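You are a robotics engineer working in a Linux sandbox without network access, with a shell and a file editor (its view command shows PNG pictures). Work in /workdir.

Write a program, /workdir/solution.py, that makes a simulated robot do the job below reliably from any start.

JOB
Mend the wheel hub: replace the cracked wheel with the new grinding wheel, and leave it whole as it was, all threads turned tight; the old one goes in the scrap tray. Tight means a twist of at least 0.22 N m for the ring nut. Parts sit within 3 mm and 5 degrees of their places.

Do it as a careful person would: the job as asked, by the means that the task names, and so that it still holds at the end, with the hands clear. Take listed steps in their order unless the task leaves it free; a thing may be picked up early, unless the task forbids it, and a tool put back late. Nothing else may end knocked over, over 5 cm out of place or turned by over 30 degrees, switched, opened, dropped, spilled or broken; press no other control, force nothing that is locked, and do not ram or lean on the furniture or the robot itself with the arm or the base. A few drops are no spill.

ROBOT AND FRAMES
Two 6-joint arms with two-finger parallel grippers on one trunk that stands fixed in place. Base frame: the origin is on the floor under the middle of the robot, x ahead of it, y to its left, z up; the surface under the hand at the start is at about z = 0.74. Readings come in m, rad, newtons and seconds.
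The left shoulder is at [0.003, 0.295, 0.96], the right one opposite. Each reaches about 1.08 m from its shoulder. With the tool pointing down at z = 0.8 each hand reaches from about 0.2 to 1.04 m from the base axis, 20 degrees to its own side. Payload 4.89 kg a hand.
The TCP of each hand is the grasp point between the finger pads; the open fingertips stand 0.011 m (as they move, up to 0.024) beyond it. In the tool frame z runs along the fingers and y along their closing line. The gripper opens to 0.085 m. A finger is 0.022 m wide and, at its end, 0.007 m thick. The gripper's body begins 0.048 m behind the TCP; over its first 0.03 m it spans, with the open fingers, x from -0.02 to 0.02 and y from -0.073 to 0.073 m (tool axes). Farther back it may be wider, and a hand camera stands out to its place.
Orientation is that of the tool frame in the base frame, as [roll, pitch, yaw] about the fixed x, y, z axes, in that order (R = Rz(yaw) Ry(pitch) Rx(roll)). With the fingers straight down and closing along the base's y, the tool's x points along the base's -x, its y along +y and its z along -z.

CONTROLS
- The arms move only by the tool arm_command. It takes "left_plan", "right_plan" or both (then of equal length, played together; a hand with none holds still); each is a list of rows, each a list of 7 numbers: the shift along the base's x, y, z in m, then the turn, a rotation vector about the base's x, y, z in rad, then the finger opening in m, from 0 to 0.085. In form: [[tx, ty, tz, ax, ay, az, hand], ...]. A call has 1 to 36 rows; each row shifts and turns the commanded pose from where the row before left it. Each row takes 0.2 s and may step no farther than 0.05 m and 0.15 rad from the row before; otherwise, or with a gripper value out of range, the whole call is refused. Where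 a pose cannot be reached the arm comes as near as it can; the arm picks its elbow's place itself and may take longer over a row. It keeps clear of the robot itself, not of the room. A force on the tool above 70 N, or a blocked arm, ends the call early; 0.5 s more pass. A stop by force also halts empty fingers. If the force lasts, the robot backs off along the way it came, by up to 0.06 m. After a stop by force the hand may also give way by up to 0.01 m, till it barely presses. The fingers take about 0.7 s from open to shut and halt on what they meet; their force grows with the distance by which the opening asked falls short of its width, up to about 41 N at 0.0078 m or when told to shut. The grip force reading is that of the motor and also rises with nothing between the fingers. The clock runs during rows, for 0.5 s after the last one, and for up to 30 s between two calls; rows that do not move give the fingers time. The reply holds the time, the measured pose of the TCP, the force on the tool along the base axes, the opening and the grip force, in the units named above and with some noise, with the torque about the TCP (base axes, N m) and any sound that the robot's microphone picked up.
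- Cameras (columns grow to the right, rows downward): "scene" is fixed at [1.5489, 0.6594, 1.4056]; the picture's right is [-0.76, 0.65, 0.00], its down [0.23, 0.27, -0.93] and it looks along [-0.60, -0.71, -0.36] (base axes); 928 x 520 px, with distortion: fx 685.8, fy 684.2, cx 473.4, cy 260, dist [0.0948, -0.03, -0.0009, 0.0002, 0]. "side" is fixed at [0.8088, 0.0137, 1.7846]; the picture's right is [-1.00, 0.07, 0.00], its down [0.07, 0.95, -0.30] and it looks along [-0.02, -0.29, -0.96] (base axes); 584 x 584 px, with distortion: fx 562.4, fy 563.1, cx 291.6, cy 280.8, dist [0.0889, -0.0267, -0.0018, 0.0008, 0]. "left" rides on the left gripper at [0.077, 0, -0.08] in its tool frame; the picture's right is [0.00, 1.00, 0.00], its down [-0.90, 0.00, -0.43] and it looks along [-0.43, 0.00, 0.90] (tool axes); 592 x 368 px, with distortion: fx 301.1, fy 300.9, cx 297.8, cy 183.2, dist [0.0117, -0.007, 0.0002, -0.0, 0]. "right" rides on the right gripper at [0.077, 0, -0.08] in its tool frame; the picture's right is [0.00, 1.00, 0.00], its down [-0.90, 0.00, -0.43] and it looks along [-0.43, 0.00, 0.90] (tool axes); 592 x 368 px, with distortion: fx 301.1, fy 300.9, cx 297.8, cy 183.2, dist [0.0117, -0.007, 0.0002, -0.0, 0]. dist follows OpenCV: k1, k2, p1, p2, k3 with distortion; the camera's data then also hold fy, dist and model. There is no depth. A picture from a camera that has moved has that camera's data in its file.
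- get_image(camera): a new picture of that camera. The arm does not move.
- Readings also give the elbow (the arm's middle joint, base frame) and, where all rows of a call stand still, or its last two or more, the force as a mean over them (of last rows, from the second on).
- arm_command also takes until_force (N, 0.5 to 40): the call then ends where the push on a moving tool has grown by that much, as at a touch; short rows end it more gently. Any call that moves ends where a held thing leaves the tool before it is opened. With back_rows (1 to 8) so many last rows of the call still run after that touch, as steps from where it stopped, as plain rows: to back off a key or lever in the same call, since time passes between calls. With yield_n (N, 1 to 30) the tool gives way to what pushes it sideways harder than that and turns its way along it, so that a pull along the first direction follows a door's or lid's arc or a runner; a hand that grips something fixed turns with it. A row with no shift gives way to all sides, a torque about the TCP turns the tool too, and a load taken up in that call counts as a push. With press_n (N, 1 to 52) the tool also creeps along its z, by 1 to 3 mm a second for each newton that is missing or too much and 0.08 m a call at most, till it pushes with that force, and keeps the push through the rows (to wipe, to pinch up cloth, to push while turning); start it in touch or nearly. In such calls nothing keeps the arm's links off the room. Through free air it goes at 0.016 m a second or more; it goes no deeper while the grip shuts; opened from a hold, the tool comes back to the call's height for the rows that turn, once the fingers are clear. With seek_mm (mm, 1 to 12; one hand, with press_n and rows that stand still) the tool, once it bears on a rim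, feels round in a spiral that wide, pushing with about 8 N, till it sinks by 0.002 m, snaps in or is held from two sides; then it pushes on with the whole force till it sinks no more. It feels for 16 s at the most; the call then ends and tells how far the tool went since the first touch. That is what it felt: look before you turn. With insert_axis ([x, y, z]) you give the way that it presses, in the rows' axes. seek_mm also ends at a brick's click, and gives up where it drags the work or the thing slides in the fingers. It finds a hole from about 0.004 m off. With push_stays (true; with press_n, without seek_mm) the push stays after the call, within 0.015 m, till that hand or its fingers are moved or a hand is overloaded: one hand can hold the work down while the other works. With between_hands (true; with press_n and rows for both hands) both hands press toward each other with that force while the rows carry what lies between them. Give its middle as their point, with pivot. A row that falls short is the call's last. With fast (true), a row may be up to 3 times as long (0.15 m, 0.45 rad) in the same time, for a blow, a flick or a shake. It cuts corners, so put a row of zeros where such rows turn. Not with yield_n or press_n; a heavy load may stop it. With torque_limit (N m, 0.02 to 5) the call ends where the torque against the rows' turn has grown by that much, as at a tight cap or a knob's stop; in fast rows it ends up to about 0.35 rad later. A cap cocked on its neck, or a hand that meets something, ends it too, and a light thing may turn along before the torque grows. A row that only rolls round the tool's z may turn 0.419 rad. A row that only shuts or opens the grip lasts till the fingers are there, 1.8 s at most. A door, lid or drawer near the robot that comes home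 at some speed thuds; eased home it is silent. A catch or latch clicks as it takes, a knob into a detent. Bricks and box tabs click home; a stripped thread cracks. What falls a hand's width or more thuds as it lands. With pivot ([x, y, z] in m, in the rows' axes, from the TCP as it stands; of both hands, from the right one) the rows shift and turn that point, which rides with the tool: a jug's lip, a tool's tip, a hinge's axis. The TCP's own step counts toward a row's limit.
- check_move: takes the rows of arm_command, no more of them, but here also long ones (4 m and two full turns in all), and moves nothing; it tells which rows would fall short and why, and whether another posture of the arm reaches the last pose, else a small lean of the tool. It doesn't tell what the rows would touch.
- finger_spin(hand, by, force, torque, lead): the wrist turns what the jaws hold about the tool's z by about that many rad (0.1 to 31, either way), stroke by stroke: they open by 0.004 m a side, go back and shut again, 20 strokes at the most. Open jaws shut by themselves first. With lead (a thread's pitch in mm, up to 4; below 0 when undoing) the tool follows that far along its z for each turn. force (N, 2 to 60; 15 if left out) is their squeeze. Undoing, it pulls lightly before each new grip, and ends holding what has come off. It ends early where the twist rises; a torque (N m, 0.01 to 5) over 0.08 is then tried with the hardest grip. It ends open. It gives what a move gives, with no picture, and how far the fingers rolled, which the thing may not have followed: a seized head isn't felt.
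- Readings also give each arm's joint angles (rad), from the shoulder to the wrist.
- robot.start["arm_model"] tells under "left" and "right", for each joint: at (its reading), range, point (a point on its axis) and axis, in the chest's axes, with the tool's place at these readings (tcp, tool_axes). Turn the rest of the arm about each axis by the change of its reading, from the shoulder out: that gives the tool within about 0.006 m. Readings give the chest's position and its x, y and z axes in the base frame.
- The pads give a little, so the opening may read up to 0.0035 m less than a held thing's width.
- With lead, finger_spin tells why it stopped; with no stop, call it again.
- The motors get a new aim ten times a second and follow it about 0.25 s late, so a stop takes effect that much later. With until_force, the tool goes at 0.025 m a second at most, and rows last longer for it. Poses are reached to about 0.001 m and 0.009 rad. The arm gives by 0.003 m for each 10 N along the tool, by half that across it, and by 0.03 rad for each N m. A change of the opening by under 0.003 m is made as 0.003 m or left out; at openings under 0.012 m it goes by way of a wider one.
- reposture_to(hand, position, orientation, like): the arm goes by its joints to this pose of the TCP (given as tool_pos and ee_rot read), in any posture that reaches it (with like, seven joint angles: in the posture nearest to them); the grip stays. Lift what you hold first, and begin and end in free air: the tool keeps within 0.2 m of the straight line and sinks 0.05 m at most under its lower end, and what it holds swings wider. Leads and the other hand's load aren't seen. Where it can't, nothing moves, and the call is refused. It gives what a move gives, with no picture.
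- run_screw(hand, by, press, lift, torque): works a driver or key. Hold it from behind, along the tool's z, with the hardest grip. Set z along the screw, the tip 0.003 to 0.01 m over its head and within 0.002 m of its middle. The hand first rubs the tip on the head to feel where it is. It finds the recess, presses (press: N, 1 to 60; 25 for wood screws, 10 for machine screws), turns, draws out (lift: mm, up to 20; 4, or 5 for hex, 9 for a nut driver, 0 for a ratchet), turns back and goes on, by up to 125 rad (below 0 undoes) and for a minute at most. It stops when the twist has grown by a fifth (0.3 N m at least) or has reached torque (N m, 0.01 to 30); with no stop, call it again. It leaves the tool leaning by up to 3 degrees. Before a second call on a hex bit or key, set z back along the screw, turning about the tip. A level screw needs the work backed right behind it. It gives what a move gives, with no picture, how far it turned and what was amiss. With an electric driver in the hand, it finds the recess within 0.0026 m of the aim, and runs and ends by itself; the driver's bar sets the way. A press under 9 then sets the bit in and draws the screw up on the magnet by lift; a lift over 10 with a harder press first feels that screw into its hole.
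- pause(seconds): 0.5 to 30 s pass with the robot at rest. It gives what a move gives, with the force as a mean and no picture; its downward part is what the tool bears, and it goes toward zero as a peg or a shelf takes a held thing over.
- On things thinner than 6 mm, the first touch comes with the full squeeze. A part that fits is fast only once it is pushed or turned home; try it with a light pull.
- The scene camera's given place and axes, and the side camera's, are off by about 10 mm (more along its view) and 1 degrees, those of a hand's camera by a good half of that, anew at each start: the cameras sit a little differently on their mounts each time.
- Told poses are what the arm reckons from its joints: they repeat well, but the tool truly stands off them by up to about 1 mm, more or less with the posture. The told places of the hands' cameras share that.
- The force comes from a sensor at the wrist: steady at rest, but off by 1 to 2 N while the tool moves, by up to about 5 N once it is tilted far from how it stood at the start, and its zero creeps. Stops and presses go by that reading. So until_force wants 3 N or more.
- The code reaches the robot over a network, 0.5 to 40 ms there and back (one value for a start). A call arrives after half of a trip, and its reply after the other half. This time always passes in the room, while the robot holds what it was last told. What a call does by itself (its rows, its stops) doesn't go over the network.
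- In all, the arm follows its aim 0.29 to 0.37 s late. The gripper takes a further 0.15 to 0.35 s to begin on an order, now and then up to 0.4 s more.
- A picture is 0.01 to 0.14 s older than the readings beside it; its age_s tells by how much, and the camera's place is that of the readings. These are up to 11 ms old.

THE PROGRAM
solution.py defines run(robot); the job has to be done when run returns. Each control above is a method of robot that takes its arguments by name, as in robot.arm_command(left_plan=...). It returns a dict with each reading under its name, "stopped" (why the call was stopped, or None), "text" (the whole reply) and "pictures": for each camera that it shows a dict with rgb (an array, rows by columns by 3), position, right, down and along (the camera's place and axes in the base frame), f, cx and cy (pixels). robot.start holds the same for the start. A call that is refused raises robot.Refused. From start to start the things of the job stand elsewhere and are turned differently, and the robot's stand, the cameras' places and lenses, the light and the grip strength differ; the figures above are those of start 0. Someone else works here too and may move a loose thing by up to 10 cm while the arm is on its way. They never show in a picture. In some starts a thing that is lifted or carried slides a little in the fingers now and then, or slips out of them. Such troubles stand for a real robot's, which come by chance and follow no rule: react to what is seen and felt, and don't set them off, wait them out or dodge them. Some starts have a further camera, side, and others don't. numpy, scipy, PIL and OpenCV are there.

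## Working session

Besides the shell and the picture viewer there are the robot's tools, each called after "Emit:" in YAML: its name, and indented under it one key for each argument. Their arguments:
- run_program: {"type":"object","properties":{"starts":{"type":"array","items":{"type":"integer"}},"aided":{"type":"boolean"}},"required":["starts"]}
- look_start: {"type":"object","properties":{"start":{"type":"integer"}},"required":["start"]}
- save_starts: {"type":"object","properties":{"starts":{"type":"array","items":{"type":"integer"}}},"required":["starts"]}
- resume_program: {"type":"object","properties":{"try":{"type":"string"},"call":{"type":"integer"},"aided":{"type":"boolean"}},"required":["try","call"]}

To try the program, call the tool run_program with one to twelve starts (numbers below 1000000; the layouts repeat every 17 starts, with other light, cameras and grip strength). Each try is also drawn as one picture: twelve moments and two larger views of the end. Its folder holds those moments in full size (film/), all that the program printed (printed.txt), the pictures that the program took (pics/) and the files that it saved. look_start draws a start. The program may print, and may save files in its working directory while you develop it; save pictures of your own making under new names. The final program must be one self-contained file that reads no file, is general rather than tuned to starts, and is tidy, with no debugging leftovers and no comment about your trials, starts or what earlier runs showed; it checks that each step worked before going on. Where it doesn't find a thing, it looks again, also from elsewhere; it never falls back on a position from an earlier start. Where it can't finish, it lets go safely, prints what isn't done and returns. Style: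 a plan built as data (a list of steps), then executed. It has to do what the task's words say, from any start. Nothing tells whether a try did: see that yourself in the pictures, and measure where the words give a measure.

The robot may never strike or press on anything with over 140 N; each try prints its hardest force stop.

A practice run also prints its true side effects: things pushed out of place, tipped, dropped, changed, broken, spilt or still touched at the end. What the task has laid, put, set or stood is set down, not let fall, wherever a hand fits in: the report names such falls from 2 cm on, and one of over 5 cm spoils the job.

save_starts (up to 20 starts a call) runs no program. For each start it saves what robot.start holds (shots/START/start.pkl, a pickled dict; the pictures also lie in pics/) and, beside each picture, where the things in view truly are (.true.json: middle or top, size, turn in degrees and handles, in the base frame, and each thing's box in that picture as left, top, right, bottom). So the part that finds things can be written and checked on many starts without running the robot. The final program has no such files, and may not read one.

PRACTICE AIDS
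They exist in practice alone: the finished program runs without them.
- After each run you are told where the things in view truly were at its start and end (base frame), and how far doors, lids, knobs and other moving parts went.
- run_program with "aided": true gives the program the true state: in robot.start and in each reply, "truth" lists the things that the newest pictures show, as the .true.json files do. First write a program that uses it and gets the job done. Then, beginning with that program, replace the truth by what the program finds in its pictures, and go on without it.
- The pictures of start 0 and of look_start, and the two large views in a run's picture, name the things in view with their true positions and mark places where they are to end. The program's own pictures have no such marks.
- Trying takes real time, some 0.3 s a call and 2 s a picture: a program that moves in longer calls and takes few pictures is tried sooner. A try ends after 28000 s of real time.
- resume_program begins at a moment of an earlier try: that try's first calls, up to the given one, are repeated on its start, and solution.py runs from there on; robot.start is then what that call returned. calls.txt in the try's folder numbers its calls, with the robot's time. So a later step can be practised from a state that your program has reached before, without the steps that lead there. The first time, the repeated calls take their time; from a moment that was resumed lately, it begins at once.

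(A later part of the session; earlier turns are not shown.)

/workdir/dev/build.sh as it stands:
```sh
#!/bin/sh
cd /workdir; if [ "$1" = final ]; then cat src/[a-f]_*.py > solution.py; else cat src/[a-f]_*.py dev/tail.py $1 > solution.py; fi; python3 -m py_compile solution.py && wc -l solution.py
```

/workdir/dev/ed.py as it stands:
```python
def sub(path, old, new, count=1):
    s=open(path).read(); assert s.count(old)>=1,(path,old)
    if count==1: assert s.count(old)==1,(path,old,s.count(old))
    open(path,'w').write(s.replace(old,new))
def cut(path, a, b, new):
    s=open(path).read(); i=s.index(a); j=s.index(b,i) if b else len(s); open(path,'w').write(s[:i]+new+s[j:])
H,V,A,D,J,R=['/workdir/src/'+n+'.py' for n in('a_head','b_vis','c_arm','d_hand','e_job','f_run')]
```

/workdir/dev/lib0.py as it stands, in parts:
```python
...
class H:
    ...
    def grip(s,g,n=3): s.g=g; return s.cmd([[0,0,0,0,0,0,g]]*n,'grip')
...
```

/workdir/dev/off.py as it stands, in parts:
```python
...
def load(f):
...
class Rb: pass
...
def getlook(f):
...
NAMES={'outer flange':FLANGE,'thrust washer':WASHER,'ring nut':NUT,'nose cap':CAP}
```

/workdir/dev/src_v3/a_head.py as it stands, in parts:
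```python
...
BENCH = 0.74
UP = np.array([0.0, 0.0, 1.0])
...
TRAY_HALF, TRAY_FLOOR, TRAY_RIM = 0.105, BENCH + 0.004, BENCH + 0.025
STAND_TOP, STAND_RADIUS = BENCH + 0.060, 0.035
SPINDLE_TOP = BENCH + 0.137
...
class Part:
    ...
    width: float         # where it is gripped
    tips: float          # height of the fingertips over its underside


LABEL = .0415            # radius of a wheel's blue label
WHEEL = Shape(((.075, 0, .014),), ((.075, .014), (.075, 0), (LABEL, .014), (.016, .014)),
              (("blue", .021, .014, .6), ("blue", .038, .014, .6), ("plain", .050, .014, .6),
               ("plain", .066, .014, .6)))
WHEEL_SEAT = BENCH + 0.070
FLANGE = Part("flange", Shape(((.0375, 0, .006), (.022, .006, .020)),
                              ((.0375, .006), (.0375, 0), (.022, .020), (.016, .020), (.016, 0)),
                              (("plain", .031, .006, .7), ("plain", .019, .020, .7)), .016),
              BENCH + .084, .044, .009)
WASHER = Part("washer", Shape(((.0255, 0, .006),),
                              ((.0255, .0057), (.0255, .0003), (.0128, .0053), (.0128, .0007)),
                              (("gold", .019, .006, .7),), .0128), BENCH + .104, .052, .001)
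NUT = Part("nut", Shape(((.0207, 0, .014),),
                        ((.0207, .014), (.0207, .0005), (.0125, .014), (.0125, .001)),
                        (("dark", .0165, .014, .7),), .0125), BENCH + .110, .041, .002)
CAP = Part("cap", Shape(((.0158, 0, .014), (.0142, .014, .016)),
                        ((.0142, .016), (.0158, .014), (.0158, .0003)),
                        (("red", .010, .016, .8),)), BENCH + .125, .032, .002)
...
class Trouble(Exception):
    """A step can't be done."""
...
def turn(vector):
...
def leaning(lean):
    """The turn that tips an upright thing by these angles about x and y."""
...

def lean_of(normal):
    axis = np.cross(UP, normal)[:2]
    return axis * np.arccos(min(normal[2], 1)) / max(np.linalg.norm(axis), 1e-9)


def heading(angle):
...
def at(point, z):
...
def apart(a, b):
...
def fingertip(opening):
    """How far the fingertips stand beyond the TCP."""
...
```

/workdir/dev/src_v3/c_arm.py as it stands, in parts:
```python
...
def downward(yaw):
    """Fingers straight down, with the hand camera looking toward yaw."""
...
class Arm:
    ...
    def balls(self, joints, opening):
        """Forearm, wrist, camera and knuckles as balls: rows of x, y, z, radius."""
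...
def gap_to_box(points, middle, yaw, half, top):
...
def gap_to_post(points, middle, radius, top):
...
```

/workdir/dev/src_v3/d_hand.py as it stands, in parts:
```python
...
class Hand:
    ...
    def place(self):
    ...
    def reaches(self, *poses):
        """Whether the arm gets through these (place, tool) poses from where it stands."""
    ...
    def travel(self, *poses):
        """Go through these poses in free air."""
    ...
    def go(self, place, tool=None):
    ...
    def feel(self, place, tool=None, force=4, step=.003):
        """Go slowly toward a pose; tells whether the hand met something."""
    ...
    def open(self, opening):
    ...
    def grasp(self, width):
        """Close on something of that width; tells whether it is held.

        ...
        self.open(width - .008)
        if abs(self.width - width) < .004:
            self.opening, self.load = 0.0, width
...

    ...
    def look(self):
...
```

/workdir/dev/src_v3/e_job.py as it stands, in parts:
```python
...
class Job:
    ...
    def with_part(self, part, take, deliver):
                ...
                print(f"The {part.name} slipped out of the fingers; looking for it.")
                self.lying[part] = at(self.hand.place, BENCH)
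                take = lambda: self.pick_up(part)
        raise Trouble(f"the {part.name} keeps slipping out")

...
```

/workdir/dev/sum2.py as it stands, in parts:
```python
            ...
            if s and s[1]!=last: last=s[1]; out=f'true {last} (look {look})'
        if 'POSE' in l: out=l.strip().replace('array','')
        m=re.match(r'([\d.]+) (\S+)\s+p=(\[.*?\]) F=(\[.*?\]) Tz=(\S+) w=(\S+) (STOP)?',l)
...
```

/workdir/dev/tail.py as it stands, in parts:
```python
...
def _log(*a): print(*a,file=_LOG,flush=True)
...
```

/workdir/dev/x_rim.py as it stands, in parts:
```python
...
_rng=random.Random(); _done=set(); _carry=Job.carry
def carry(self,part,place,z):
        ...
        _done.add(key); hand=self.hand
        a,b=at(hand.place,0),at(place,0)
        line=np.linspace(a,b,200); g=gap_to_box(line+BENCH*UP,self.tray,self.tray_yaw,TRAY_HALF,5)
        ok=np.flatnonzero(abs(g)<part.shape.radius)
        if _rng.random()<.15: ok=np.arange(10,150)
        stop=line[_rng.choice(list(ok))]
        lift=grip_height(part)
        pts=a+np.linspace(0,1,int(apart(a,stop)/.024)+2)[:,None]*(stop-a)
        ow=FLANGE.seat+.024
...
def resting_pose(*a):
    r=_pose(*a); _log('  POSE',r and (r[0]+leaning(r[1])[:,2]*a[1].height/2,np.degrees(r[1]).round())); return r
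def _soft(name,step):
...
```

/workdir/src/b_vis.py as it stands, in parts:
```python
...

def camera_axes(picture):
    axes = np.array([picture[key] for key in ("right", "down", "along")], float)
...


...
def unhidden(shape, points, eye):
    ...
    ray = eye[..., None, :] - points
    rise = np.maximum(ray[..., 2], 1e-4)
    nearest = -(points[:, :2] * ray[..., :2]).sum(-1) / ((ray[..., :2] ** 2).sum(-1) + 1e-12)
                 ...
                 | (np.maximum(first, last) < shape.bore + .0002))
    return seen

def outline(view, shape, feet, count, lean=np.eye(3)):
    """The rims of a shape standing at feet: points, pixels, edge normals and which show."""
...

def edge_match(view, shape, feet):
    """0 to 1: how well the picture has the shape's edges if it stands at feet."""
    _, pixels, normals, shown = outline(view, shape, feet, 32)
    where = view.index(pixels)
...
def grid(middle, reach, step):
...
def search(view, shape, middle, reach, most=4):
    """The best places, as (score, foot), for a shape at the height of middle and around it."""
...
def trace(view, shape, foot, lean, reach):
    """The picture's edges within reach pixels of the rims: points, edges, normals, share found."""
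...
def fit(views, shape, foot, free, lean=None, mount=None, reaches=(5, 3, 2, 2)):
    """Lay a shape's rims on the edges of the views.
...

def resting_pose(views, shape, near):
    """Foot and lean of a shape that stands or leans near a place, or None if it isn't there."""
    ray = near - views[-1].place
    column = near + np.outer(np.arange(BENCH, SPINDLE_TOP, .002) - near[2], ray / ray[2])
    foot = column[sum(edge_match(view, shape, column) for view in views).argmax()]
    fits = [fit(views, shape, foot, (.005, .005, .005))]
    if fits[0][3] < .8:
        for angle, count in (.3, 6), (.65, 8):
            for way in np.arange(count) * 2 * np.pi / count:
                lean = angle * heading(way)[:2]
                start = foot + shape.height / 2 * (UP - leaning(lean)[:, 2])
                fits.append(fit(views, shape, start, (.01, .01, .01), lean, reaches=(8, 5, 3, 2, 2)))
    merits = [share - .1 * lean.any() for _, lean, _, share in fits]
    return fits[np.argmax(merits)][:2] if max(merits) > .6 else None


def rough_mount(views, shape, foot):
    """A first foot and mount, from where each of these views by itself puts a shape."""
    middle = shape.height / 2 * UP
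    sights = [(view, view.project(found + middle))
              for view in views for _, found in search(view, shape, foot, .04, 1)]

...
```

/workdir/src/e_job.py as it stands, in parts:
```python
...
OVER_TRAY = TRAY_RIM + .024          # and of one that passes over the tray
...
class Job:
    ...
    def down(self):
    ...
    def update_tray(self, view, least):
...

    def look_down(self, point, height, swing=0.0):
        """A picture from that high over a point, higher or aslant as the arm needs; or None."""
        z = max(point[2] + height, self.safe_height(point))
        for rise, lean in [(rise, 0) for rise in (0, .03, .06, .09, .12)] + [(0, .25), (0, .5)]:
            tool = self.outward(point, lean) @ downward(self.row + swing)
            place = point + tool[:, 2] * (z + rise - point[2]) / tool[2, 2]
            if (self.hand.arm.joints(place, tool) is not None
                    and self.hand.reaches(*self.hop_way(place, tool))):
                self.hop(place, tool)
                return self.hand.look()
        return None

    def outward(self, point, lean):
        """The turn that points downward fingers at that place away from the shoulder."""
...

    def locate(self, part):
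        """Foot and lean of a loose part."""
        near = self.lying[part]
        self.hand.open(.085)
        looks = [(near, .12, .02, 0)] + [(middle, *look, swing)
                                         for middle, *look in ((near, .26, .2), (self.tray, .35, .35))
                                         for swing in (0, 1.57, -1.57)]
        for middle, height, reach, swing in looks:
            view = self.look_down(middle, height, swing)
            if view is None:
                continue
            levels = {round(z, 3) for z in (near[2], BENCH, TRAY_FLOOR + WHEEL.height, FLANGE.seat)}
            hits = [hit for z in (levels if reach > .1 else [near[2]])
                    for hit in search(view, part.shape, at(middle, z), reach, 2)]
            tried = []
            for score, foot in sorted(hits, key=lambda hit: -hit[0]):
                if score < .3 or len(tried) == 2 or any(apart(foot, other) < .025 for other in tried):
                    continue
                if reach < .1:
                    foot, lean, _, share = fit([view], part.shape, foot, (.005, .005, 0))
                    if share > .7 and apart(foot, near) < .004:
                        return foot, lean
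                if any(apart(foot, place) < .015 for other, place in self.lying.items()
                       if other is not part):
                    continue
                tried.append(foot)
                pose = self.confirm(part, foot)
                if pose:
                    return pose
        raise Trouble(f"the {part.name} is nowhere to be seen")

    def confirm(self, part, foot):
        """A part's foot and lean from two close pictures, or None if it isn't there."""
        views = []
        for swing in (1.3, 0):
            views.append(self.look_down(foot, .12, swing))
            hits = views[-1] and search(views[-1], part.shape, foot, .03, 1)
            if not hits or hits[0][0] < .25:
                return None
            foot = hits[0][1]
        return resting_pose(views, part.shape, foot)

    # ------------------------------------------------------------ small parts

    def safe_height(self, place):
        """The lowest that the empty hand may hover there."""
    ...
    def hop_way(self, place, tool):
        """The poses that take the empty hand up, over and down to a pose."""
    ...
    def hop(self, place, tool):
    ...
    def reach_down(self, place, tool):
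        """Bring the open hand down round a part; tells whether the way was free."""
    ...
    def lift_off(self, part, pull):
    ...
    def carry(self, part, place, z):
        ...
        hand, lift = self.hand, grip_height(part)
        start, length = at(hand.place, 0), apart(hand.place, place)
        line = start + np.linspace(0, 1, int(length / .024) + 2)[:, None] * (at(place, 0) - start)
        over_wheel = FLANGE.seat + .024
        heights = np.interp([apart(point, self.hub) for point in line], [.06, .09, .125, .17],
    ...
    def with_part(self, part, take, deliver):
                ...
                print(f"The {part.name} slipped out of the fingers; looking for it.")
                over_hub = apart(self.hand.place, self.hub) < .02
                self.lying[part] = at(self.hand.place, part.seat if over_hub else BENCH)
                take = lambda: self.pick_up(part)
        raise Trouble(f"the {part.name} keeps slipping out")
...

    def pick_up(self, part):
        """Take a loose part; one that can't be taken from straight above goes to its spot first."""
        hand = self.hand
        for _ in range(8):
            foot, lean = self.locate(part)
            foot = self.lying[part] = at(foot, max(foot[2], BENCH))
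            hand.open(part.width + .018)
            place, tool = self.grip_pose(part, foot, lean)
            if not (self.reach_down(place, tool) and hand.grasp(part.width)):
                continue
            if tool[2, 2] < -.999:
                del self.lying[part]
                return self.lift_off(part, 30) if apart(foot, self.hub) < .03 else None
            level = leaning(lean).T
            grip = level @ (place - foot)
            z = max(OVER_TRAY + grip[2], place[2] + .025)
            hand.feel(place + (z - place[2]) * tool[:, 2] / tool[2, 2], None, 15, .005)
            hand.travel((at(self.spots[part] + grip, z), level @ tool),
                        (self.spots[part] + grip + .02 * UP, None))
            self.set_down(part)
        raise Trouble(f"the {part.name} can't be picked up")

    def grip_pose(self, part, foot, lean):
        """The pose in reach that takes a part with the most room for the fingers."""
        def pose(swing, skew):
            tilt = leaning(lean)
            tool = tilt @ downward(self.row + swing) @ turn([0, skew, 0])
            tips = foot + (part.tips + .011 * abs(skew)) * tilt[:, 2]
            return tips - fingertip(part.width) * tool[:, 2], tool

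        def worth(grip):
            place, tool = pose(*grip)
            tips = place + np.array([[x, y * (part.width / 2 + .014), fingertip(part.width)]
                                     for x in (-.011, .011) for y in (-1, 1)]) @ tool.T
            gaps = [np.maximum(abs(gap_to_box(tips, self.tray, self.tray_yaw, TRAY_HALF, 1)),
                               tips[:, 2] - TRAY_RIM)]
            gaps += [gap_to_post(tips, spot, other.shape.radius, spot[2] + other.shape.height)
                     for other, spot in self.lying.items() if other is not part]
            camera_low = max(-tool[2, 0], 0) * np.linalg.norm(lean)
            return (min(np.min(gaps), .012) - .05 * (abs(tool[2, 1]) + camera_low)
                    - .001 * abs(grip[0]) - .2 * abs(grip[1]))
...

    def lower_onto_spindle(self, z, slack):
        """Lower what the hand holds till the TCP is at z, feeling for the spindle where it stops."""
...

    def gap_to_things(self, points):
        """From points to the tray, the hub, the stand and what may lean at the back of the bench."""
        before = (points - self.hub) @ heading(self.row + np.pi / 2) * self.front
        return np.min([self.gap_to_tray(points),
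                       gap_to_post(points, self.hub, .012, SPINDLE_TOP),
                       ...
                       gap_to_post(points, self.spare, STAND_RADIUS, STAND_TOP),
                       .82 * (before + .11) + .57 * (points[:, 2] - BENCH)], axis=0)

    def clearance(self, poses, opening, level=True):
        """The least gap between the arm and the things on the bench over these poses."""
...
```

View /tmp/m.png

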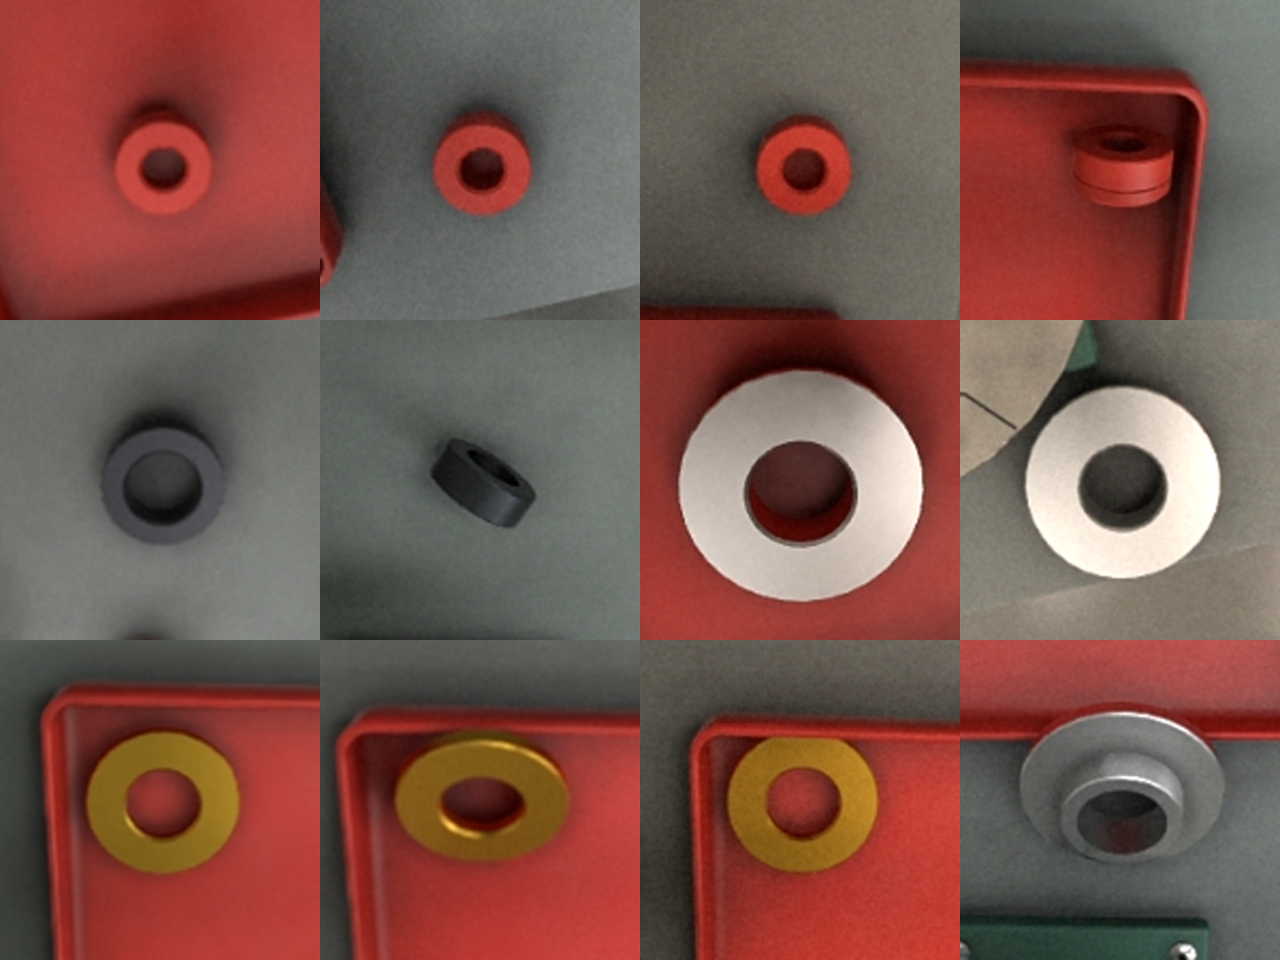

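```bash
cd /workdir && python3 - <<'E'
import sys; sys.path.insert(0,'dev')
from ed import *
cut(V,'''    rise = np.maximum(ray[..., 2], 1e-4)''','''    return seen''','''    rise, sense = np.maximum(abs(ray[..., 2]), 1e-4), np.sign(ray[..., 2])
    nearest = -(points[:, :2] * ray[..., :2]).sum(-1) / ((ray[..., :2] ** 2).sum(-1) + 1e-12)
    seen = np.ones(ray.shape[:-1], bool)
    for radius, bottom, top in shape.solids:
        beyond = sense * ((bottom + top) / 2 - points[:, 2]) + (top - bottom) / 2
        enter = np.maximum(beyond - (top - bottom), 0) / rise
        leave = np.maximum(beyond / rise, enter)
        least, first, last = (np.linalg.norm(points[:, :2] + far[..., None] * ray[..., :2], axis=-1)
                              for far in (np.clip(nearest, enter, leave), enter, leave))
        seen &= ((beyond <= .0015) | (least > radius - .0002)
                 | (np.maximum(first, last) < shape.bore + .0002))
''')
sub(V,'''def edge_match(view, shape, feet):''','''def edge_match(view, shape, feet, lean=np.eye(3)):''')
sub(V,'''outline(view, shape, feet, 32)''','''outline(view, shape, feet, 32, lean)''')
sub(H,'''((.0142, .016), (.0158, .014), (.0158, .0003)),''','''((.0142, .016), (.0158, .014), (.0158, .0003), (.0079, 0)),''')
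cut(V,'''def resting_pose(''','''def rough_mount(''','''def resting_pose(views, shape, near):
    """Foot and lean of a shape that lies near a place, any way up; None if it isn't there."""
    half = shape.height / 2
    ray = near + half * UP - views[-1].place
    column = near + np.outer(np.arange(BENCH, SPINDLE_TOP, .002) - near[2], ray / ray[2])
    near = column[sum(edge_match(view, shape, column) for view in views).argmax()] + half * UP
    middles = np.concatenate([grid(near + z * UP, .012, .002) for z in np.arange(-.012, .013, .003)])
    guesses = []
    for angle, count in (0, 1), (.3, 8), (.6, 12), (.9, 12), (np.pi / 2, 24), (2.7, 8), (np.pi, 1):
        lowest = BENCH - .003 + shape.radius * np.sin(angle) + half * abs(np.cos(angle)) / 2
        for way in np.arange(count) * 2 * np.pi / count:
            lean = angle * heading(way)[:2]
            feet = middles[middles[:, 2] > min(lowest, near[2])] - half * leaning(lean)[:, 2]
            scores = sum(edge_match(view, shape, feet, leaning(lean)) for view in views)
            guesses.append((scores.max(), feet[scores.argmax()], lean))
    guesses = [guesses[0], guesses[-1]] + sorted(guesses[1:-1], key=lambda guess: -guess[0])[:6]
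    fits = [fit(views, shape, foot, (.005, .005, .005), lean) for _, foot, lean in guesses]
    return fits


''')
E
cat > dev/t16.py <<'E'
from off import *
import re
key={'cap':'nose cap','nut':'ring nut','washer':'thrust washer','flange':'outer flange'}
seen=set()
for d in sorted(sum([glob.glob(f'/workdir/runs/{a}*') for a in sys.argv[1:]],[])):
    L=open(d+'/log.txt').read().split('\n'); step=''; pair=[]
    for i,l in enumerate(L):
        if l.startswith('=='): step=l[3:]; pair=[]
        if l.startswith('LOOK') and 'confirm' not in l: pair=[]
        if l.startswith('LOOK') and 'confirm' in l:
            pair.append(int(l.split()[1]))
            if len(pair)==2:
                name=[key[k] for k in key if k in step][0]; part=NAMES[name]
                looks=[getlook(f'{d}/look{n:02d}.pkl') for n in pair]; n0=pair[0]; pair=[]
                vs=[x[1] for x in looks]; T=looks[1][2].get(name)
                if not T: continue
                far=apart(T['centre'],looks[1][0].place)>.03
                k=(d,name,tuple(np.round(T['centre'],2)),far)
                if k in seen: continue
                seen.add(k)
                h=search(vs[1],part.shape,at(looks[1][0].place,looks[1][0].place[2]-.12),.03,1)
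                if not h: continue
                t=time.time(); F=resting_pose(vs,part.shape,h[0][1])
                def desc(f): 
                    n=leaning(f[1])[:,2]; return f"t{np.degrees(np.arccos(n[2])):.0f} s{f[3]:.2f} e{1e3*np.linalg.norm(f[0]+n*part.shape.height/2-T['centre']):.0f}"
                print(d[14:],n0,name[-6:],'FAR' if far else f"t{T.get('tilt')}",f'h{h[0][0]:.2f}','|',desc(F[0]),'|',desc(F[1]),'|',desc(max(F[2:],key=lambda f:f[3])),round(time.time()-t),flush=True)
E
cd dev && (timeout 560 python3 t16.py 032_start0 032_start1 032_start3 032_start5 > /tmp/a.txt & timeout 560 python3 t16.py 032_start[789] 031_start1[29] 031_start30 026_start19 > /tmp/b.txt; wait; cat /tmp/a.txt /tmp/b.txt)
```

```text
032_start0 9 se cap t180 h0.75 | t18 s0.73 e4 | t180 s0.96 e1 | t179 s0.95 e1 21
032_start0 13 ng nut t180 h0.71 | t2 s0.85 e0 | t179 s0.85 e0 | t3 s0.87 e0 10
032_start0 16 washer t25 h0.69 | t19 s0.72 e2 | t174 s0.57 e2 | t24 s0.76 e1 13
032_start0 31 washer t25 h0.65 | t24 s0.78 e1 | t176 s0.56 e2 | t156 s0.78 e1 15
032_start0 40 flange t27 h0.59 | t10 s0.53 e3 | t177 s0.52 e11 | t27 s0.93 e1 16
032_start0 45 flange FAR h0.34 | t4 s0.32 e262 | t180 s0.33 e268 | t92 s0.43 e261 42
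032_start10 8 se cap t90 h0.51 | t9 s0.56 e20 | t177 s0.52 e8 | t85 s0.89 e3 12
032_start10 14 se cap t90 h0.66 | t12 s0.63 e4 | t173 s0.61 e3 | t90 s0.80 e1 26
032_start10 17 se cap t90 h0.59 | t6 s0.55 e12 | t176 s0.58 e7 | t87 s0.85 e1 12
032_start10 23 ng nut t90 h0.38 | t14 s0.47 e15 | t177 s0.46 e11 | t90 s0.87 e1 18
032_start10 28 ng nut FAR h0.27 | t4 s0.45 e117 | t176 s0.47 e117 | t88 s0.72 e128 11
032_start10 63 flange t180 h0.45 | t2 s0.42 e15 | t178 s0.85 e1 | t177 s0.81 e1 16
032_start10 69 flange FAR h0.35 | t3 s0.48 e14 | t176 s0.88 e1 | t179 s0.90 e1 26
032_start11 9 se cap t180 h0.76 | t1 s0.73 e3 | t179 s0.94 e0 | t179 s0.94 e0 16
032_start11 12 ng nut t180 h0.72 | t3 s0.86 e1 | t179 s0.84 e1 | t3 s0.86 e1 8
032_start11 15 washer t0 h0.47 | t4 s1.00 e1 | t177 s1.00 e1 | t176 s1.00 e1 10
032_start11 18 flange t0 h0.57 | t1 s0.89 e0 | t177 s0.70 e1 | t1 s0.89 e0 15
032_start3 8 se cap FAR h0.40 | t7 s0.44 e72 | t175 s0.44 e70 | t87 s0.61 e78 14
032_start3 11 se cap t180 h0.80 | t1 s0.72 e4 | t180 s0.94 e1 | t180 s0.94 e1 12
032_start3 14 ng nut t180 h0.67 | t2 s0.87 e0 | t178 s0.86 e1 | t2 s0.88 e1 8
032_start3 18 flange t25 h0.42 | t2 s0.52 e18 | t175 s0.51 e17 | t27 s0.73 e3 36
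032_start3 30 flange t14 h0.60 | t13 s0.94 e2 | t170 s0.68 e1 | t13 s0.95 e2 17
032_start3 33 flange t0 h0.85 | t0 s0.92 e1 | t179 s0.74 e2 | t0 s0.92 e1 15
032_start5 8 se cap t180 h0.65 | t15 s0.76 e5 | t174 s0.92 e1 | t165 s0.94 e2 15
032_start5 12 ng nut t180 h0.76 | t3 s0.87 e1 | t178 s0.88 e1 | t3 s0.87 e1 10
032_start5 15 washer t0 h0.90 | t3 s0.88 e1 | t178 s0.88 e1 | t3 s0.88 e1 9
032_start5 25 flange t0 h0.86 | t0 s0.90 e1 | t178 s0.64 e1 | t10 s0.70 e3 18
026_start19 9 washer t0 h0.54 | t4 s0.69 e2 | t178 s0.76 e1 | t6 s0.71 e2 28
026_start19 13 washer FAR h0.19 | t3 s0.47 e32 | t174 s0.46 e31 | t26 s0.55 e12 24
031_start12 9 se cap t0 h0.56 | t5 s0.80 e2 | t174 s0.52 e1 | t4 s0.82 e3 13
031_start19 8 se cap t0 h0.81 | t1 s0.88 e2 | t178 s0.57 e0 | t1 s0.88 e2 15
031_start19 12 ng nut t0 h0.75 | t1 s0.88 e0 | t180 s0.89 e1 | t1 s0.88 e0 23
031_start19 27 ng nut t0 h0.73 | t3 s0.89 e0 | t178 s0.87 e1 | t3 s0.89 e0 12
031_start19 31 ng nut t0 h0.64 | t2 s0.85 e1 | t179 s0.84 e1 | t2 s0.85 e1 11
031_start30 9 se cap t0 h0.81 | t1 s0.94 e2 | t178 s0.58 e1 | t1 s0.94 e2 12
031_start30 20 flange t0 h0.84 | t0 s0.89 e2 | t178 s0.70 e2 | t0 s0.89 e2 16
031_start30 24 flange t0 h0.84 | t0 s0.90 e2 | t178 s0.69 e2 | t0 s0.90 e2 16
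031_start30 28 flange t22 h0.55 | t10 s0.56 e3 | t170 s0.57 e2 | t22 s0.91 e2 21
032_start7 9 se cap t180 h0.77 | t1 s0.75 e3 | t180 s0.97 e0 | t179 s0.97 e0 17
032_start7 13 ng nut t180 h0.72 | t2 s0.88 e1 | t178 s0.89 e0 | t2 s0.88 e1 10
032_start8 8 se cap FAR h0.43 | t8 s0.42 e78 | t177 s0.40 e77 | t90 s0.66 e70 17
032_start8 11 se cap t180 h0.80 | t1 s0.72 e4 | t180 s0.98 e1 | t180 s0.98 e1 12
032_start8 14 ng nut t0 h0.45 | t1 s0.93 e1 | t180 s0.93 e1 | t178 s0.93 e1 21
032_start8 18 washer t24 h0.67 | t18 s0.76 e3 | t175 s0.59 e1 | t22 s0.86 e1 12
032_start8 21 washer t0 h0.80 | t6 s0.95 e0 | t176 s0.92 e1 | t172 s0.96 e0 10
032_start8 25 washer t3 h0.82 | t9 s0.99 e1 | t174 s0.95 e1 | t9 s0.99 e1 9
032_start8 28 washer t0 h0.86 | t4 s0.92 e1 | t177 s0.91 e1 | t175 s0.93 e1 9
032_start8 36 flange t180 h0.34 | t8 s0.53 e12 | t178 s0.93 e0 | t180 s0.94 e1 21
032_start8 38 flange FAR h0.35 | t5 s0.32 e57 | t173 s0.26 e71 | t93 s0.48 e79 34
032_start9 8 se cap t180 h0.64 | t1 s0.73 e4 | t180 s0.96 e0 | t179 s0.96 e0 21
032_start9 11 ng nut t180 h0.49 | t3 s0.82 e0 | t177 s0.82 e1 | t3 s0.82 e0 11
032_start9 14 washer t31 h0.63 | t26 s0.89 e4 | t176 s0.66 e3 | t151 s0.93 e2 15
032_start9 17 washer t0 h0.81 | t3 s0.93 e1 | t178 s0.92 e1 | t177 s0.93 e1 10
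032_start9 21 flange t180 h0.56 | t2 s0.43 e15 | t179 s0.92 e1 | t178 s0.91 e1 25
032_start9 23 flange FAR h0.29 | t2 s0.30 e314 | t179 s0.31 e319 | t94 s0.55 e322 24
```

```bash
cd /workdir && python3 - <<'E'
import sys; sys.path.insert(0,'dev')
from ed import *
cut(V,'''def resting_pose(''','''def rough_mount(''','''def resting_pose(views, shape, near):
    """Middle and axis of a shape that lies near a place, any way up; None if it isn't there."""
    half = shape.height / 2
    ray = near + half * UP - views[-1].place
    column = near + np.outer(np.arange(BENCH, SPINDLE_TOP, .002) - near[2], ray / ray[2])
    near = column[sum(edge_match(view, shape, column) for view in views).argmax()] + half * UP
    middles = np.concatenate([grid(near + z * UP, .012, .002) for z in np.arange(-.012, .013, .003)])

    def guess(lean):
        feet = middles - half * leaning(lean)[:, 2]
        scores = sum(edge_match(view, shape, feet, leaning(lean)) for view in views)
        return scores.max(), feet[scores.argmax()], lean

    fits = []
    for tilts in FLAT, ASLANT:
        guesses = [guess(tilt * heading(2 * np.pi * k / count)[:2])
                   for tilt, count in tilts for k in range(count)]
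        fits += [fit(views, shape, foot, (.005, .005, .005), lean)
                 for _, foot, lean in sorted(guesses, key=lambda found: -found[0])[:6]]
        foot, lean, _, share = max(fits, key=lambda found: found[3])
        axis = leaning(lean)[:, 2]
        flat = abs(axis[2]) > .985
        if flat and share > .84:
            break
    if share < (.68 if abs(axis[2]) > .5 else .76):
        return None
    return foot + half * axis, np.sign(axis[2]) * UP if flat else axis


''')
sub(V,'''def camera_axes(''','''FLAT = (0, 1), (np.pi, 1)            # tilts that a loose part may have, and in how many directions
ASLANT = (.3, 8), (.6, 12), (.9, 12), (np.pi / 2, 24), (2.7, 8)


def camera_axes(''')
sub(H,'''    tips: float          # height of the fingertips over its underside
''','''    tips: float          # height of the fingertips over its underside
    either_way: bool = False    # whether both its faces are alike
''')
sub(H,'''BENCH + .104, .052, .001)''','''BENCH + .104, .052, .001, True)''')
sub(H,'''BENCH + .110, .041, .002)''','''BENCH + .110, .041, .002, True)''')
sub(H,'''def lean_of(normal):
    axis = np.cross(UP, normal)[:2]
    return axis * np.arccos(min(normal[2], 1)) / max(np.linalg.norm(axis), 1e-9)
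''','''def lean_of(normal):
    way = np.arctan2(normal[0], -normal[1])
    return np.arccos(np.clip(normal[2], -1, 1)) * heading(way)[:2]
''')
cut(J,'''    def look_down(self''','''    def outward(''','''    def look_down(self, point, height, swing=0.0):
        """A picture from that high over a point, higher or aslant as the arm needs; or None."""
        z = max(point[2] + height, self.safe_height(point))
        for rise, lean in [(rise, 0) for rise in (0, .03, .06, .09, .12)] + [(0, .25), (0, .5)]:
            tool = self.outward(point, lean) @ downward(self.row + swing)
            place = point + tool[:, 2] * (z + rise - point[2]) / tool[2, 2]
            if (self.clearance([(place, tool)], .085, False) > 0
                    and self.hand.reaches(*self.hop_way(place, tool))):
                self.hop(place, tool)
                return self.hand.look()
        return None

''')
cut(J,'''    def locate(self, part):''','''    # ------------------------------------------------------------ small parts''','''    def locate(self, part):
        """Middle and axis of a loose part."""
        near, half = self.lying[part], part.shape.height / 2
        self.hand.open(.085)
        view = self.look_down(near, .12) if np.array_equal(near, self.spots[part]) else None
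        for score, foot in search(view, part.shape, near, .02, 1) if view else ():
            foot, _, _, share = fit([view], part.shape, foot, (.005, .005, 0))
            if score > .5 and share > .65 and apart(foot, near) < .004:
                return foot + half * UP, UP
        tried = [place for other, place in self.lying.items() if other is not part]
        for middle, height, reach in (near, .26, .2), (self.tray, .35, .35), (self.hub, .3, .2):
            for swing in 0, 1.57, -1.57:
                view = self.look_down(at(middle, BENCH), height, swing)
                if view is None:
                    continue
                self.update_tray(view, .5)
                for foot in self.likely_feet(view, part, middle, reach, tried):
                    pose = self.confirm(part, foot)
                    if pose:
                        return pose
            del tried[len(self.lying) - 1:]
        raise Trouble(f"the {part.name} is nowhere to be seen")

    def likely_feet(self, view, part, middle, reach, tried):
        """The two places in a view that look most like a part and weren't tried yet."""
        hits = [hit for z in (BENCH, TRAY_FLOOR + WHEEL.height, FLANGE.seat)
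                for hit in search(view, part.shape, at(middle, z), reach)
                if z < WHEEL_SEAT or apart(hit[1], self.hub) < WHEEL.radius]
        hits += search(view, part.shape, at(self.hub, part.seat), .004, 1)
        feet = []
        for score, foot in sorted(hits, key=lambda hit: -hit[0]):
            new = all(apart(foot, other) > .02 for other in tried)
            if new and score > .2 and len(feet) < 2 and self.gap_to_back(foot[None])[0] > -.04:
                feet.append(foot)
                tried.append(foot)
        return feet

    def confirm(self, part, foot):
        """A part's middle and axis from two close pictures, or None if it isn't there."""
        views = []
        for swing in (1.3, 0):
            views.append(self.look_down(foot, .12, swing))
            hits = views[-1] and search(views[-1], part.shape, foot, .03, 1)
            if not hits or hits[0][0] < .25:
                return None
            foot = hits[0][1]
        return resting_pose(views, part.shape, foot)

''')
sub(J,'''                over_hub = apart(self.hand.place, self.hub) < .02
                self.lying[part] = at(self.hand.place, part.seat if over_hub else BENCH)
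''','''                self.lying[part] = at(self.hand.place, BENCH)
''')
cut(J,'''        start, length = at(hand.place, 0)''','''        over_wheel =''','''        stops = [hand.place, place]
        if ((hand.place - self.tray) @ heading(self.row)) * ((place - self.tray) @ heading(self.row)) < -.01:
            stops.insert(1, self.tray)
        line = np.concatenate([np.linspace(a, b, int(apart(a, b) / .024) + 1, endpoint=False)
                               for a, b in zip(stops, stops[1:])] + [[place]])
''')
cut(J,'''    def pick_up(self, part):''','''    def lower_onto_spindle(''','''    def pick_up(self, part):
        """Take a loose part; one that can't be taken upright from straight above is put right first."""
        hand, barred = self.hand, []
        for _ in range(10):
            middle, axis = self.locate(part)
            self.lying[part] = at(middle, max(middle[2] - part.shape.height / 2, BENCH))
            axis = -axis if part.either_way and axis[2] < 0 else axis
            width = 2 * part.shape.radius if axis[2] < -.5 else part.width
            hand.open(min(width + .011, .085))
            place, tool = self.grip_pose(part, middle, axis, width, barred)
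            if not (self.reach_down(place, tool) and hand.grasp(width)):
                barred.append(tool[:, 1])
                hand.open(min(width + .011, .085))
                hand.feel(hand.place - .04 * tool[:, 2], None, 10, .005)
            elif min(axis[2], -tool[2, 2]) < .999:
                self.put_right(part, middle, axis)
            else:
                del self.lying[part]
                return self.lift_off(part, 30) if apart(middle, self.hub) < .03 else None
        raise Trouble(f"the {part.name} can't be picked up")

    def room(self, part, middle, place, tool, width):
        """The least gap between the hand, open round a loose part, and what lies about."""
        joints = self.hand.arm.joints(place, tool)
        if joints is None:
            return -1.0
        fingers = [np.r_[place + tool @ [x, side * (width / 2 + out), fingertip(width) - back], 0]
                   for x in (-.011, .011) for side in (-1, 1) for out, back in ((.0125, 0), (.018, .03))]
        body = self.hand.arm.balls(joints, width + .011)
        points, radii = np.split(np.concatenate([fingers, body]), [3], axis=1)
        beyond = gap_to_box(np.r_[[middle], points], self.tray, self.tray_yaw, TRAY_HALF - .002, 9)
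        posts = [(self.hub, WHEEL.radius, FLANGE.seat), (self.hub, .012, SPINDLE_TOP),
                 (self.spare, WHEEL.radius, STAND_TOP + WHEEL.height)]
        posts += [(foot, other.shape.radius, foot[2] + other.shape.height)
                  for other, foot in self.lying.items() if other is not part]
        gaps = [np.maximum(np.sign(beyond[0]) * beyond[1:] - .002, points[:, 2] - TRAY_RIM),
                self.gap_to_back(points) + .02]
        gaps += [gap_to_post(points, *post) for post in posts if post[2] > middle[2]]
        return min((np.array(gaps) - radii.T).min(), (body[:, 2] - body[:, 3]).min() - BENCH)

    def grip_pose(self, part, middle, axis, width, barred):
        """The pose that takes a part across its width, as near along its axis as there is room for."""
        tilt, grips = leaning(lean_of(axis)), []
        for swing in np.arange(-3, 3.1, .25):
            for skew in np.arange(-18, 19) * .15:
                tool = tilt @ downward(self.row + swing) @ turn([0, skew, 0])
                rise = part.tips + .011 * abs(np.sin(skew)) - part.shape.height / 2
                if tool[2, 2] > -.48 or abs(tool[2, 1]) > .3 or (axis[2] > .5 and rise > .004):
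                    continue
                if abs(axis[2]) > .5:
                    tips = middle + rise * axis * np.sign(axis[2])
                else:
                    tips = middle + .005 * tool[:, 2]
                turned = Rotation.from_matrix(tool @ self.down.T).magnitude()
                cost = (.01 * abs(skew) + .01 * abs(tool[2, 1]) + .0005 * turned
                        + .005 * sum(abs(tool[:, 1] @ line) > .96 for line in barred))
                grips.append((cost, tips - fingertip(width) * tool[:, 2], tool))
        best, best_worth = None, -.06
        for cost, place, tool in sorted(grips, key=lambda grip: grip[0]):
            if -cost <= best_worth:
                break
            gap = min(self.room(part, middle, place - back * tool[:, 2], tool, width)
                      for back in (-.001, .03))
            worth = min(5 * gap - .015, 0) - cost
            if worth > best_worth:
                best, best_worth = (place, tool), worth
        if best is None:
            raise Trouble(f"the hand can't get at the {part.name}")
        return best

    def put_right(self, part, middle, axis):
        """Take a part that is held aslant to its spot and lay it down as upright as the hand can."""
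        hand, spot = self.hand, self.spots[part]
        offset, axis = hand.tool.T @ (middle - hand.place), hand.tool.T @ axis
        skew = np.arctan2(axis[0], -axis[2])
        high = max(OVER_TRAY + part.shape.radius, hand.place[2] + .03)
        hand.feel(hand.place + (high - hand.place[2]) * hand.tool[:, 2] / hand.tool[2, 2], None, 15, .005)
        for slant in np.linspace(np.clip(skew, -1, 1), 0, 11):
            left = abs(skew - slant)
            middle = spot + (part.shape.radius * np.sin(left) + part.shape.height / 2 * abs(np.cos(left))) * UP
            tools = [downward(self.row + swing) @ turn([0, slant, 0]) for swing in np.arange(-2.5, 2.6, .25)]
            for tool in sorted(tools, key=lambda tool: -np.trace(tool @ hand.tool.T)):
                place = middle - tool @ offset
                way = [(at(place, high), tool), (place + .015 * UP, tool), (place - .008 * UP, tool)]
                if self.room(part, middle, place, tool, hand.load) > .004 and hand.reaches(*way):
                    hand.travel(*way[:2])
                    hand.feel(*way[2], 3, .002)
                    hand.open(min(hand.load + .018, .085))
                    hand.go(hand.place - .04 * tool[:, 2])
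                    self.lying[part] = spot if left < .1 else at(hand.place, BENCH)
                    return
        raise Trouble(f"there is no way to lay the {part.name} down")

''')
sub(J,'''    def gap_to_things(self, points):
        """From points to the tray, the hub, the stand and what may lean at the back of the bench."""
        before = (points - self.hub) @ heading(self.row + np.pi / 2) * self.front
''','''    def gap_to_back(self, points):
        """From points to what may lean at the back of the bench."""
        before = (points - self.hub) @ heading(self.row + np.pi / 2) * self.front
        return .82 * (before + .11) + .57 * (points[:, 2] - BENCH)

    def gap_to_things(self, points):
        """From points to the tray, the hub, the stand and the back of the bench."""
''')
sub(J,'''                       .82 * (before + .11) + .57 * (points[:, 2] - BENCH)], axis=0)''','''                       self.gap_to_back(points)], axis=0)''')
sub(D,'''abs(self.width - width) < .004:''','''abs(self.width - width) < .003:''')
s=open('dev/x_rim.py').read()
s=s.replace('''a,b=at(hand.place,0),at(place,0)
        line=np.linspace(a,b,200);''','''a,b=at(hand.place,0),at(place,0)
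        line=np.r_[np.linspace(a,at(self.tray,0),100),np.linspace(at(self.tray,0),b,100)];''')
s=s.replace('''stop=line[_rng.choice(list(ok))]''','''k=_rng.choice(list(ok))''').replace('''pts=a+np.linspace(0,1,int(apart(a,stop)/.024)+2)[:,None]*(stop-a)''','''pts=np.r_[line[:k:9],line[k:k+1]]''')
s=s.replace("r and (r[0]+leaning(r[1])[:,2]*a[1].height/2,np.degrees(r[1]).round())","r and (r[0],np.degrees(np.arccos(r[1][2])).round())")
s+='''
_gp=Job.grip_pose
def grip_pose(self,part,middle,axis,width,barred):
    p,t=_gp(self,part,middle,axis,width,barred); _log('  GRIP lean',np.degrees(np.arccos(-t[2,2])).round(),'skew',np.degrees(np.arccos(-t[:,2]@axis)).round(),'room',round(self.room(part,middle,p,t,width),4)); return p,t
Job.grip_pose=grip_pose
'''
open('dev/x_rim.py','w').write(s)
s=open('dev/sum2.py').read().replace("if 'POSE' in l:","if 'POSE' in l or 'GRIP' in l or 'Trouble' in l and 'raise' not in l:")
open('dev/sum2.py','w').write(s)
E
dev/build.sh dev/x_rim.py; cat > dev/t18.py <<'E'
from off import *
r=Rb(); r.start=_st=pickle.load(open('/workdir/shots/0/start.pkl','rb'))
j=Job(r); j.hand=j.hands[1]; j.hub=np.array([.85,-.29,WHEEL_SEAT]); j.spare=np.array([1.09,-.28,STAND_TOP]); j.tray=np.array([.6,-.29,TRAY_FLOOR]); j.row=0; j.front=1
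j.spots=dict(zip((CAP,NUT,WASHER,FLANGE),[np.array(p) for p in ([.436,-.193,.74],[.436,-.285,.74],[.435,-.377,.74],[.355,-.233,.74])])); j.lying=dict(j.spots)
X=np.array([1.,0,0]); Y=np.array([0,1.,0])
for part,m,a in [(CAP,[.436,-.193,.748],UP),(NUT,[.436,-.285,.747],UP),(WASHER,[.435,-.377,.743],UP),(FLANGE,[.355,-.233,.75],UP),(FLANGE,[.28,-.29,.75],UP),(FLANGE,[.355,-.233,.75],-UP),(CAP,[.436,-.193,.748],-UP),(CAP,[.436,-.193,.756],X),(CAP,[.436,-.193,.756],-X),(CAP,[.436,-.193,.756],Y),(NUT,[.436,-.285,.761],-Y),(CAP,[.6,-.29,.752],-UP),(CAP,[.52,-.29,.752],-UP),(WASHER,[.536,-.358,.747],UP),(WASHER,[.76,-.29,.743],UP),(CAP,[.77,-.29,.748],UP),(FLANGE,[.742,-.269,.762],leaning([0,.33])[:,2]),(WASHER,[.521,-.354,.758],leaning([0,.43])[:,2]),(FLANGE,[.519,-.234,.767],leaning([0,.38])[:,2]),(NUT,[.80,-.29,.831],UP),(WASHER,[.85,-.29,.847],UP),(FLANGE,[.85,-.29,.834],UP)]:
    w=2*part.shape.radius if a[2]<-.5 else part.width; m=np.array(m); t=time.time()
    try:
        p,T=j.grip_pose(part,m,a,w,[]); print(part.name,m,a.round(1),'lean',np.degrees(np.arccos(-T[2,2])).round(),'skew',np.degrees(np.arccos(-T[:,2]@a)).round(),'y',T[:,1].round(2),'room',round(j.room(part,m,p,T,w),4),'tipz',(p+T[:,2]*fingertip(w))[2].round(4),round(time.time()-t,1))
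    except Trouble as e: print(part.name,m,a,e)
E
cd dev; python3 t18.py
```

```text
1875 solution.py
cap [ 0.436 -0.193  0.748] [0. 0. 1.] lean 0.0 skew 0.0 y [0. 1. 0.] room 0.0334 tipz 0.742 0.1
nut [ 0.436 -0.285  0.747] [0. 0. 1.] lean 0.0 skew 0.0 y [0. 1. 0.] room 0.035 tipz 0.742 0.1
washer [ 0.435 -0.377  0.743] [0. 0. 1.] lean 0.0 skew 0.0 y [0. 1. 0.] room 0.0079 tipz 0.741 0.0
flange [ 0.355 -0.233  0.75 ] [0. 0. 1.] lean 0.0 skew 0.0 y [0. 1. 0.] room 0.0515 tipz 0.749 0.0
flange [ 0.28 -0.29  0.75] [0. 0. 1.] lean 9.0 skew 9.0 y [0. 1. 0.] room 0.054 tipz 0.7506 0.1
flange [ 0.355 -0.233  0.75 ] [-0. -0. -1.] lean 60.0 skew 120.0 y [-0.78  0.63 -0.  ] room 0.01 tipz 0.7585 0.1
cap [ 0.436 -0.193  0.748] [-0. -0. -1.] lean 60.0 skew 120.0 y [-0.91  0.42 -0.  ] room 0.0074 tipz 0.7515 0.1
cap [ 0.436 -0.193  0.756] [1. 0. 0.] lean 47.0 skew 43.0 y [0. 1. 0.] room 0.0085 tipz 0.7526 0.0
cap [ 0.436 -0.193  0.756] [-1. -0. -0.] lean 56.0 skew 34.0 y [ 0.   -0.99  0.14] room 0.0056 tipz 0.7532 0.0
cap [ 0.436 -0.193  0.756] [0. 1. 0.] lean 56.0 skew 34.0 y [-1.    0.   -0.07] room 0.0178 tipz 0.7532 0.0
nut [ 0.436 -0.285  0.761] [-0. -1. -0.] lean 39.0 skew 52.0 y [1.   0.   0.07] room 0.0088 tipz 0.7571 0.0
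cap [ 0.6   -0.29   0.752] [-0. -0. -1.] lean 51.0 skew 129.0 y [ 0.14  0.99 -0.  ] room 0.0039 tipz 0.7546 0.2
cap [ 0.52  -0.29   0.752] [-0. -0. -1.] lean 60.0 skew 120.0 y [ 0.14  0.99 -0.  ] room 0.0114 tipz 0.7555 0.0
washer [ 0.536 -0.358  0.747] [0. 0. 1.] lean 0.0 skew 0.0 y [ 0.78 -0.63  0.  ] room 0.0001 tipz 0.745 0.5
washer [ 0.76  -0.29   0.743] [0. 0. 1.] lean 9.0 skew 9.0 y [0. 1. 0.] room 0.0093 tipz 0.7426 0.1
cap [ 0.77  -0.29   0.748] [0. 0. 1.] lean 26.0 skew 26.0 y [0. 1. 0.] room 0.0007 tipz 0.7468 0.9
flange [ 0.742 -0.269  0.762] [0.3 0.  0.9] lean 10.0 skew 9.0 y [0. 1. 0.] room 0.0083 tipz 0.7626 0.0
washer [ 0.521 -0.354  0.758] [0.4 0.  0.9] lean 17.0 skew 17.0 y [ 0.62  0.73 -0.28] room 0.0048 tipz 0.7591 0.2
flange [ 0.519 -0.234  0.767] [0.4 0.  0.9] lean 22.0 skew 0.0 y [0. 1. 0.] room 0.0094 tipz 0.7661 0.0
nut [ 0.8   -0.29   0.831] [0. 0. 1.] lean 0.0 skew 0.0 y [0. 1. 0.] room 0.0391 tipz 0.826 0.1
washer [ 0.85  -0.29   0.847] [0. 0. 1.] lean 0.0 skew 0.0 y [0. 1. 0.] room 0.028 tipz 0.845 0.0
flange [ 0.85  -0.29   0.834] [0. 0. 1.] lean 0.0 skew 0.0 y [0. 1. 0.] room 0.0242 tipz 0.833 0.0
```

```bash
cd /workdir && grep -h "open<grasp" runs/02[6-8]*/log.txt runs/031*/log.txt | sed 's/.*w=\([0-9.]*\).*/\1/' | awk '{printf "%.3f\n",$1}' | sort | uniq -c | tr '\n' ';'
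```

```text
     77 0.014;      1 0.024;      5 0.031;     56 0.032;      2 0.033;      1 0.036;      5 0.040;      9 0.041;      9 0.042;     60 0.044;     60 0.052;      9 0.062;      3 0.063;
```

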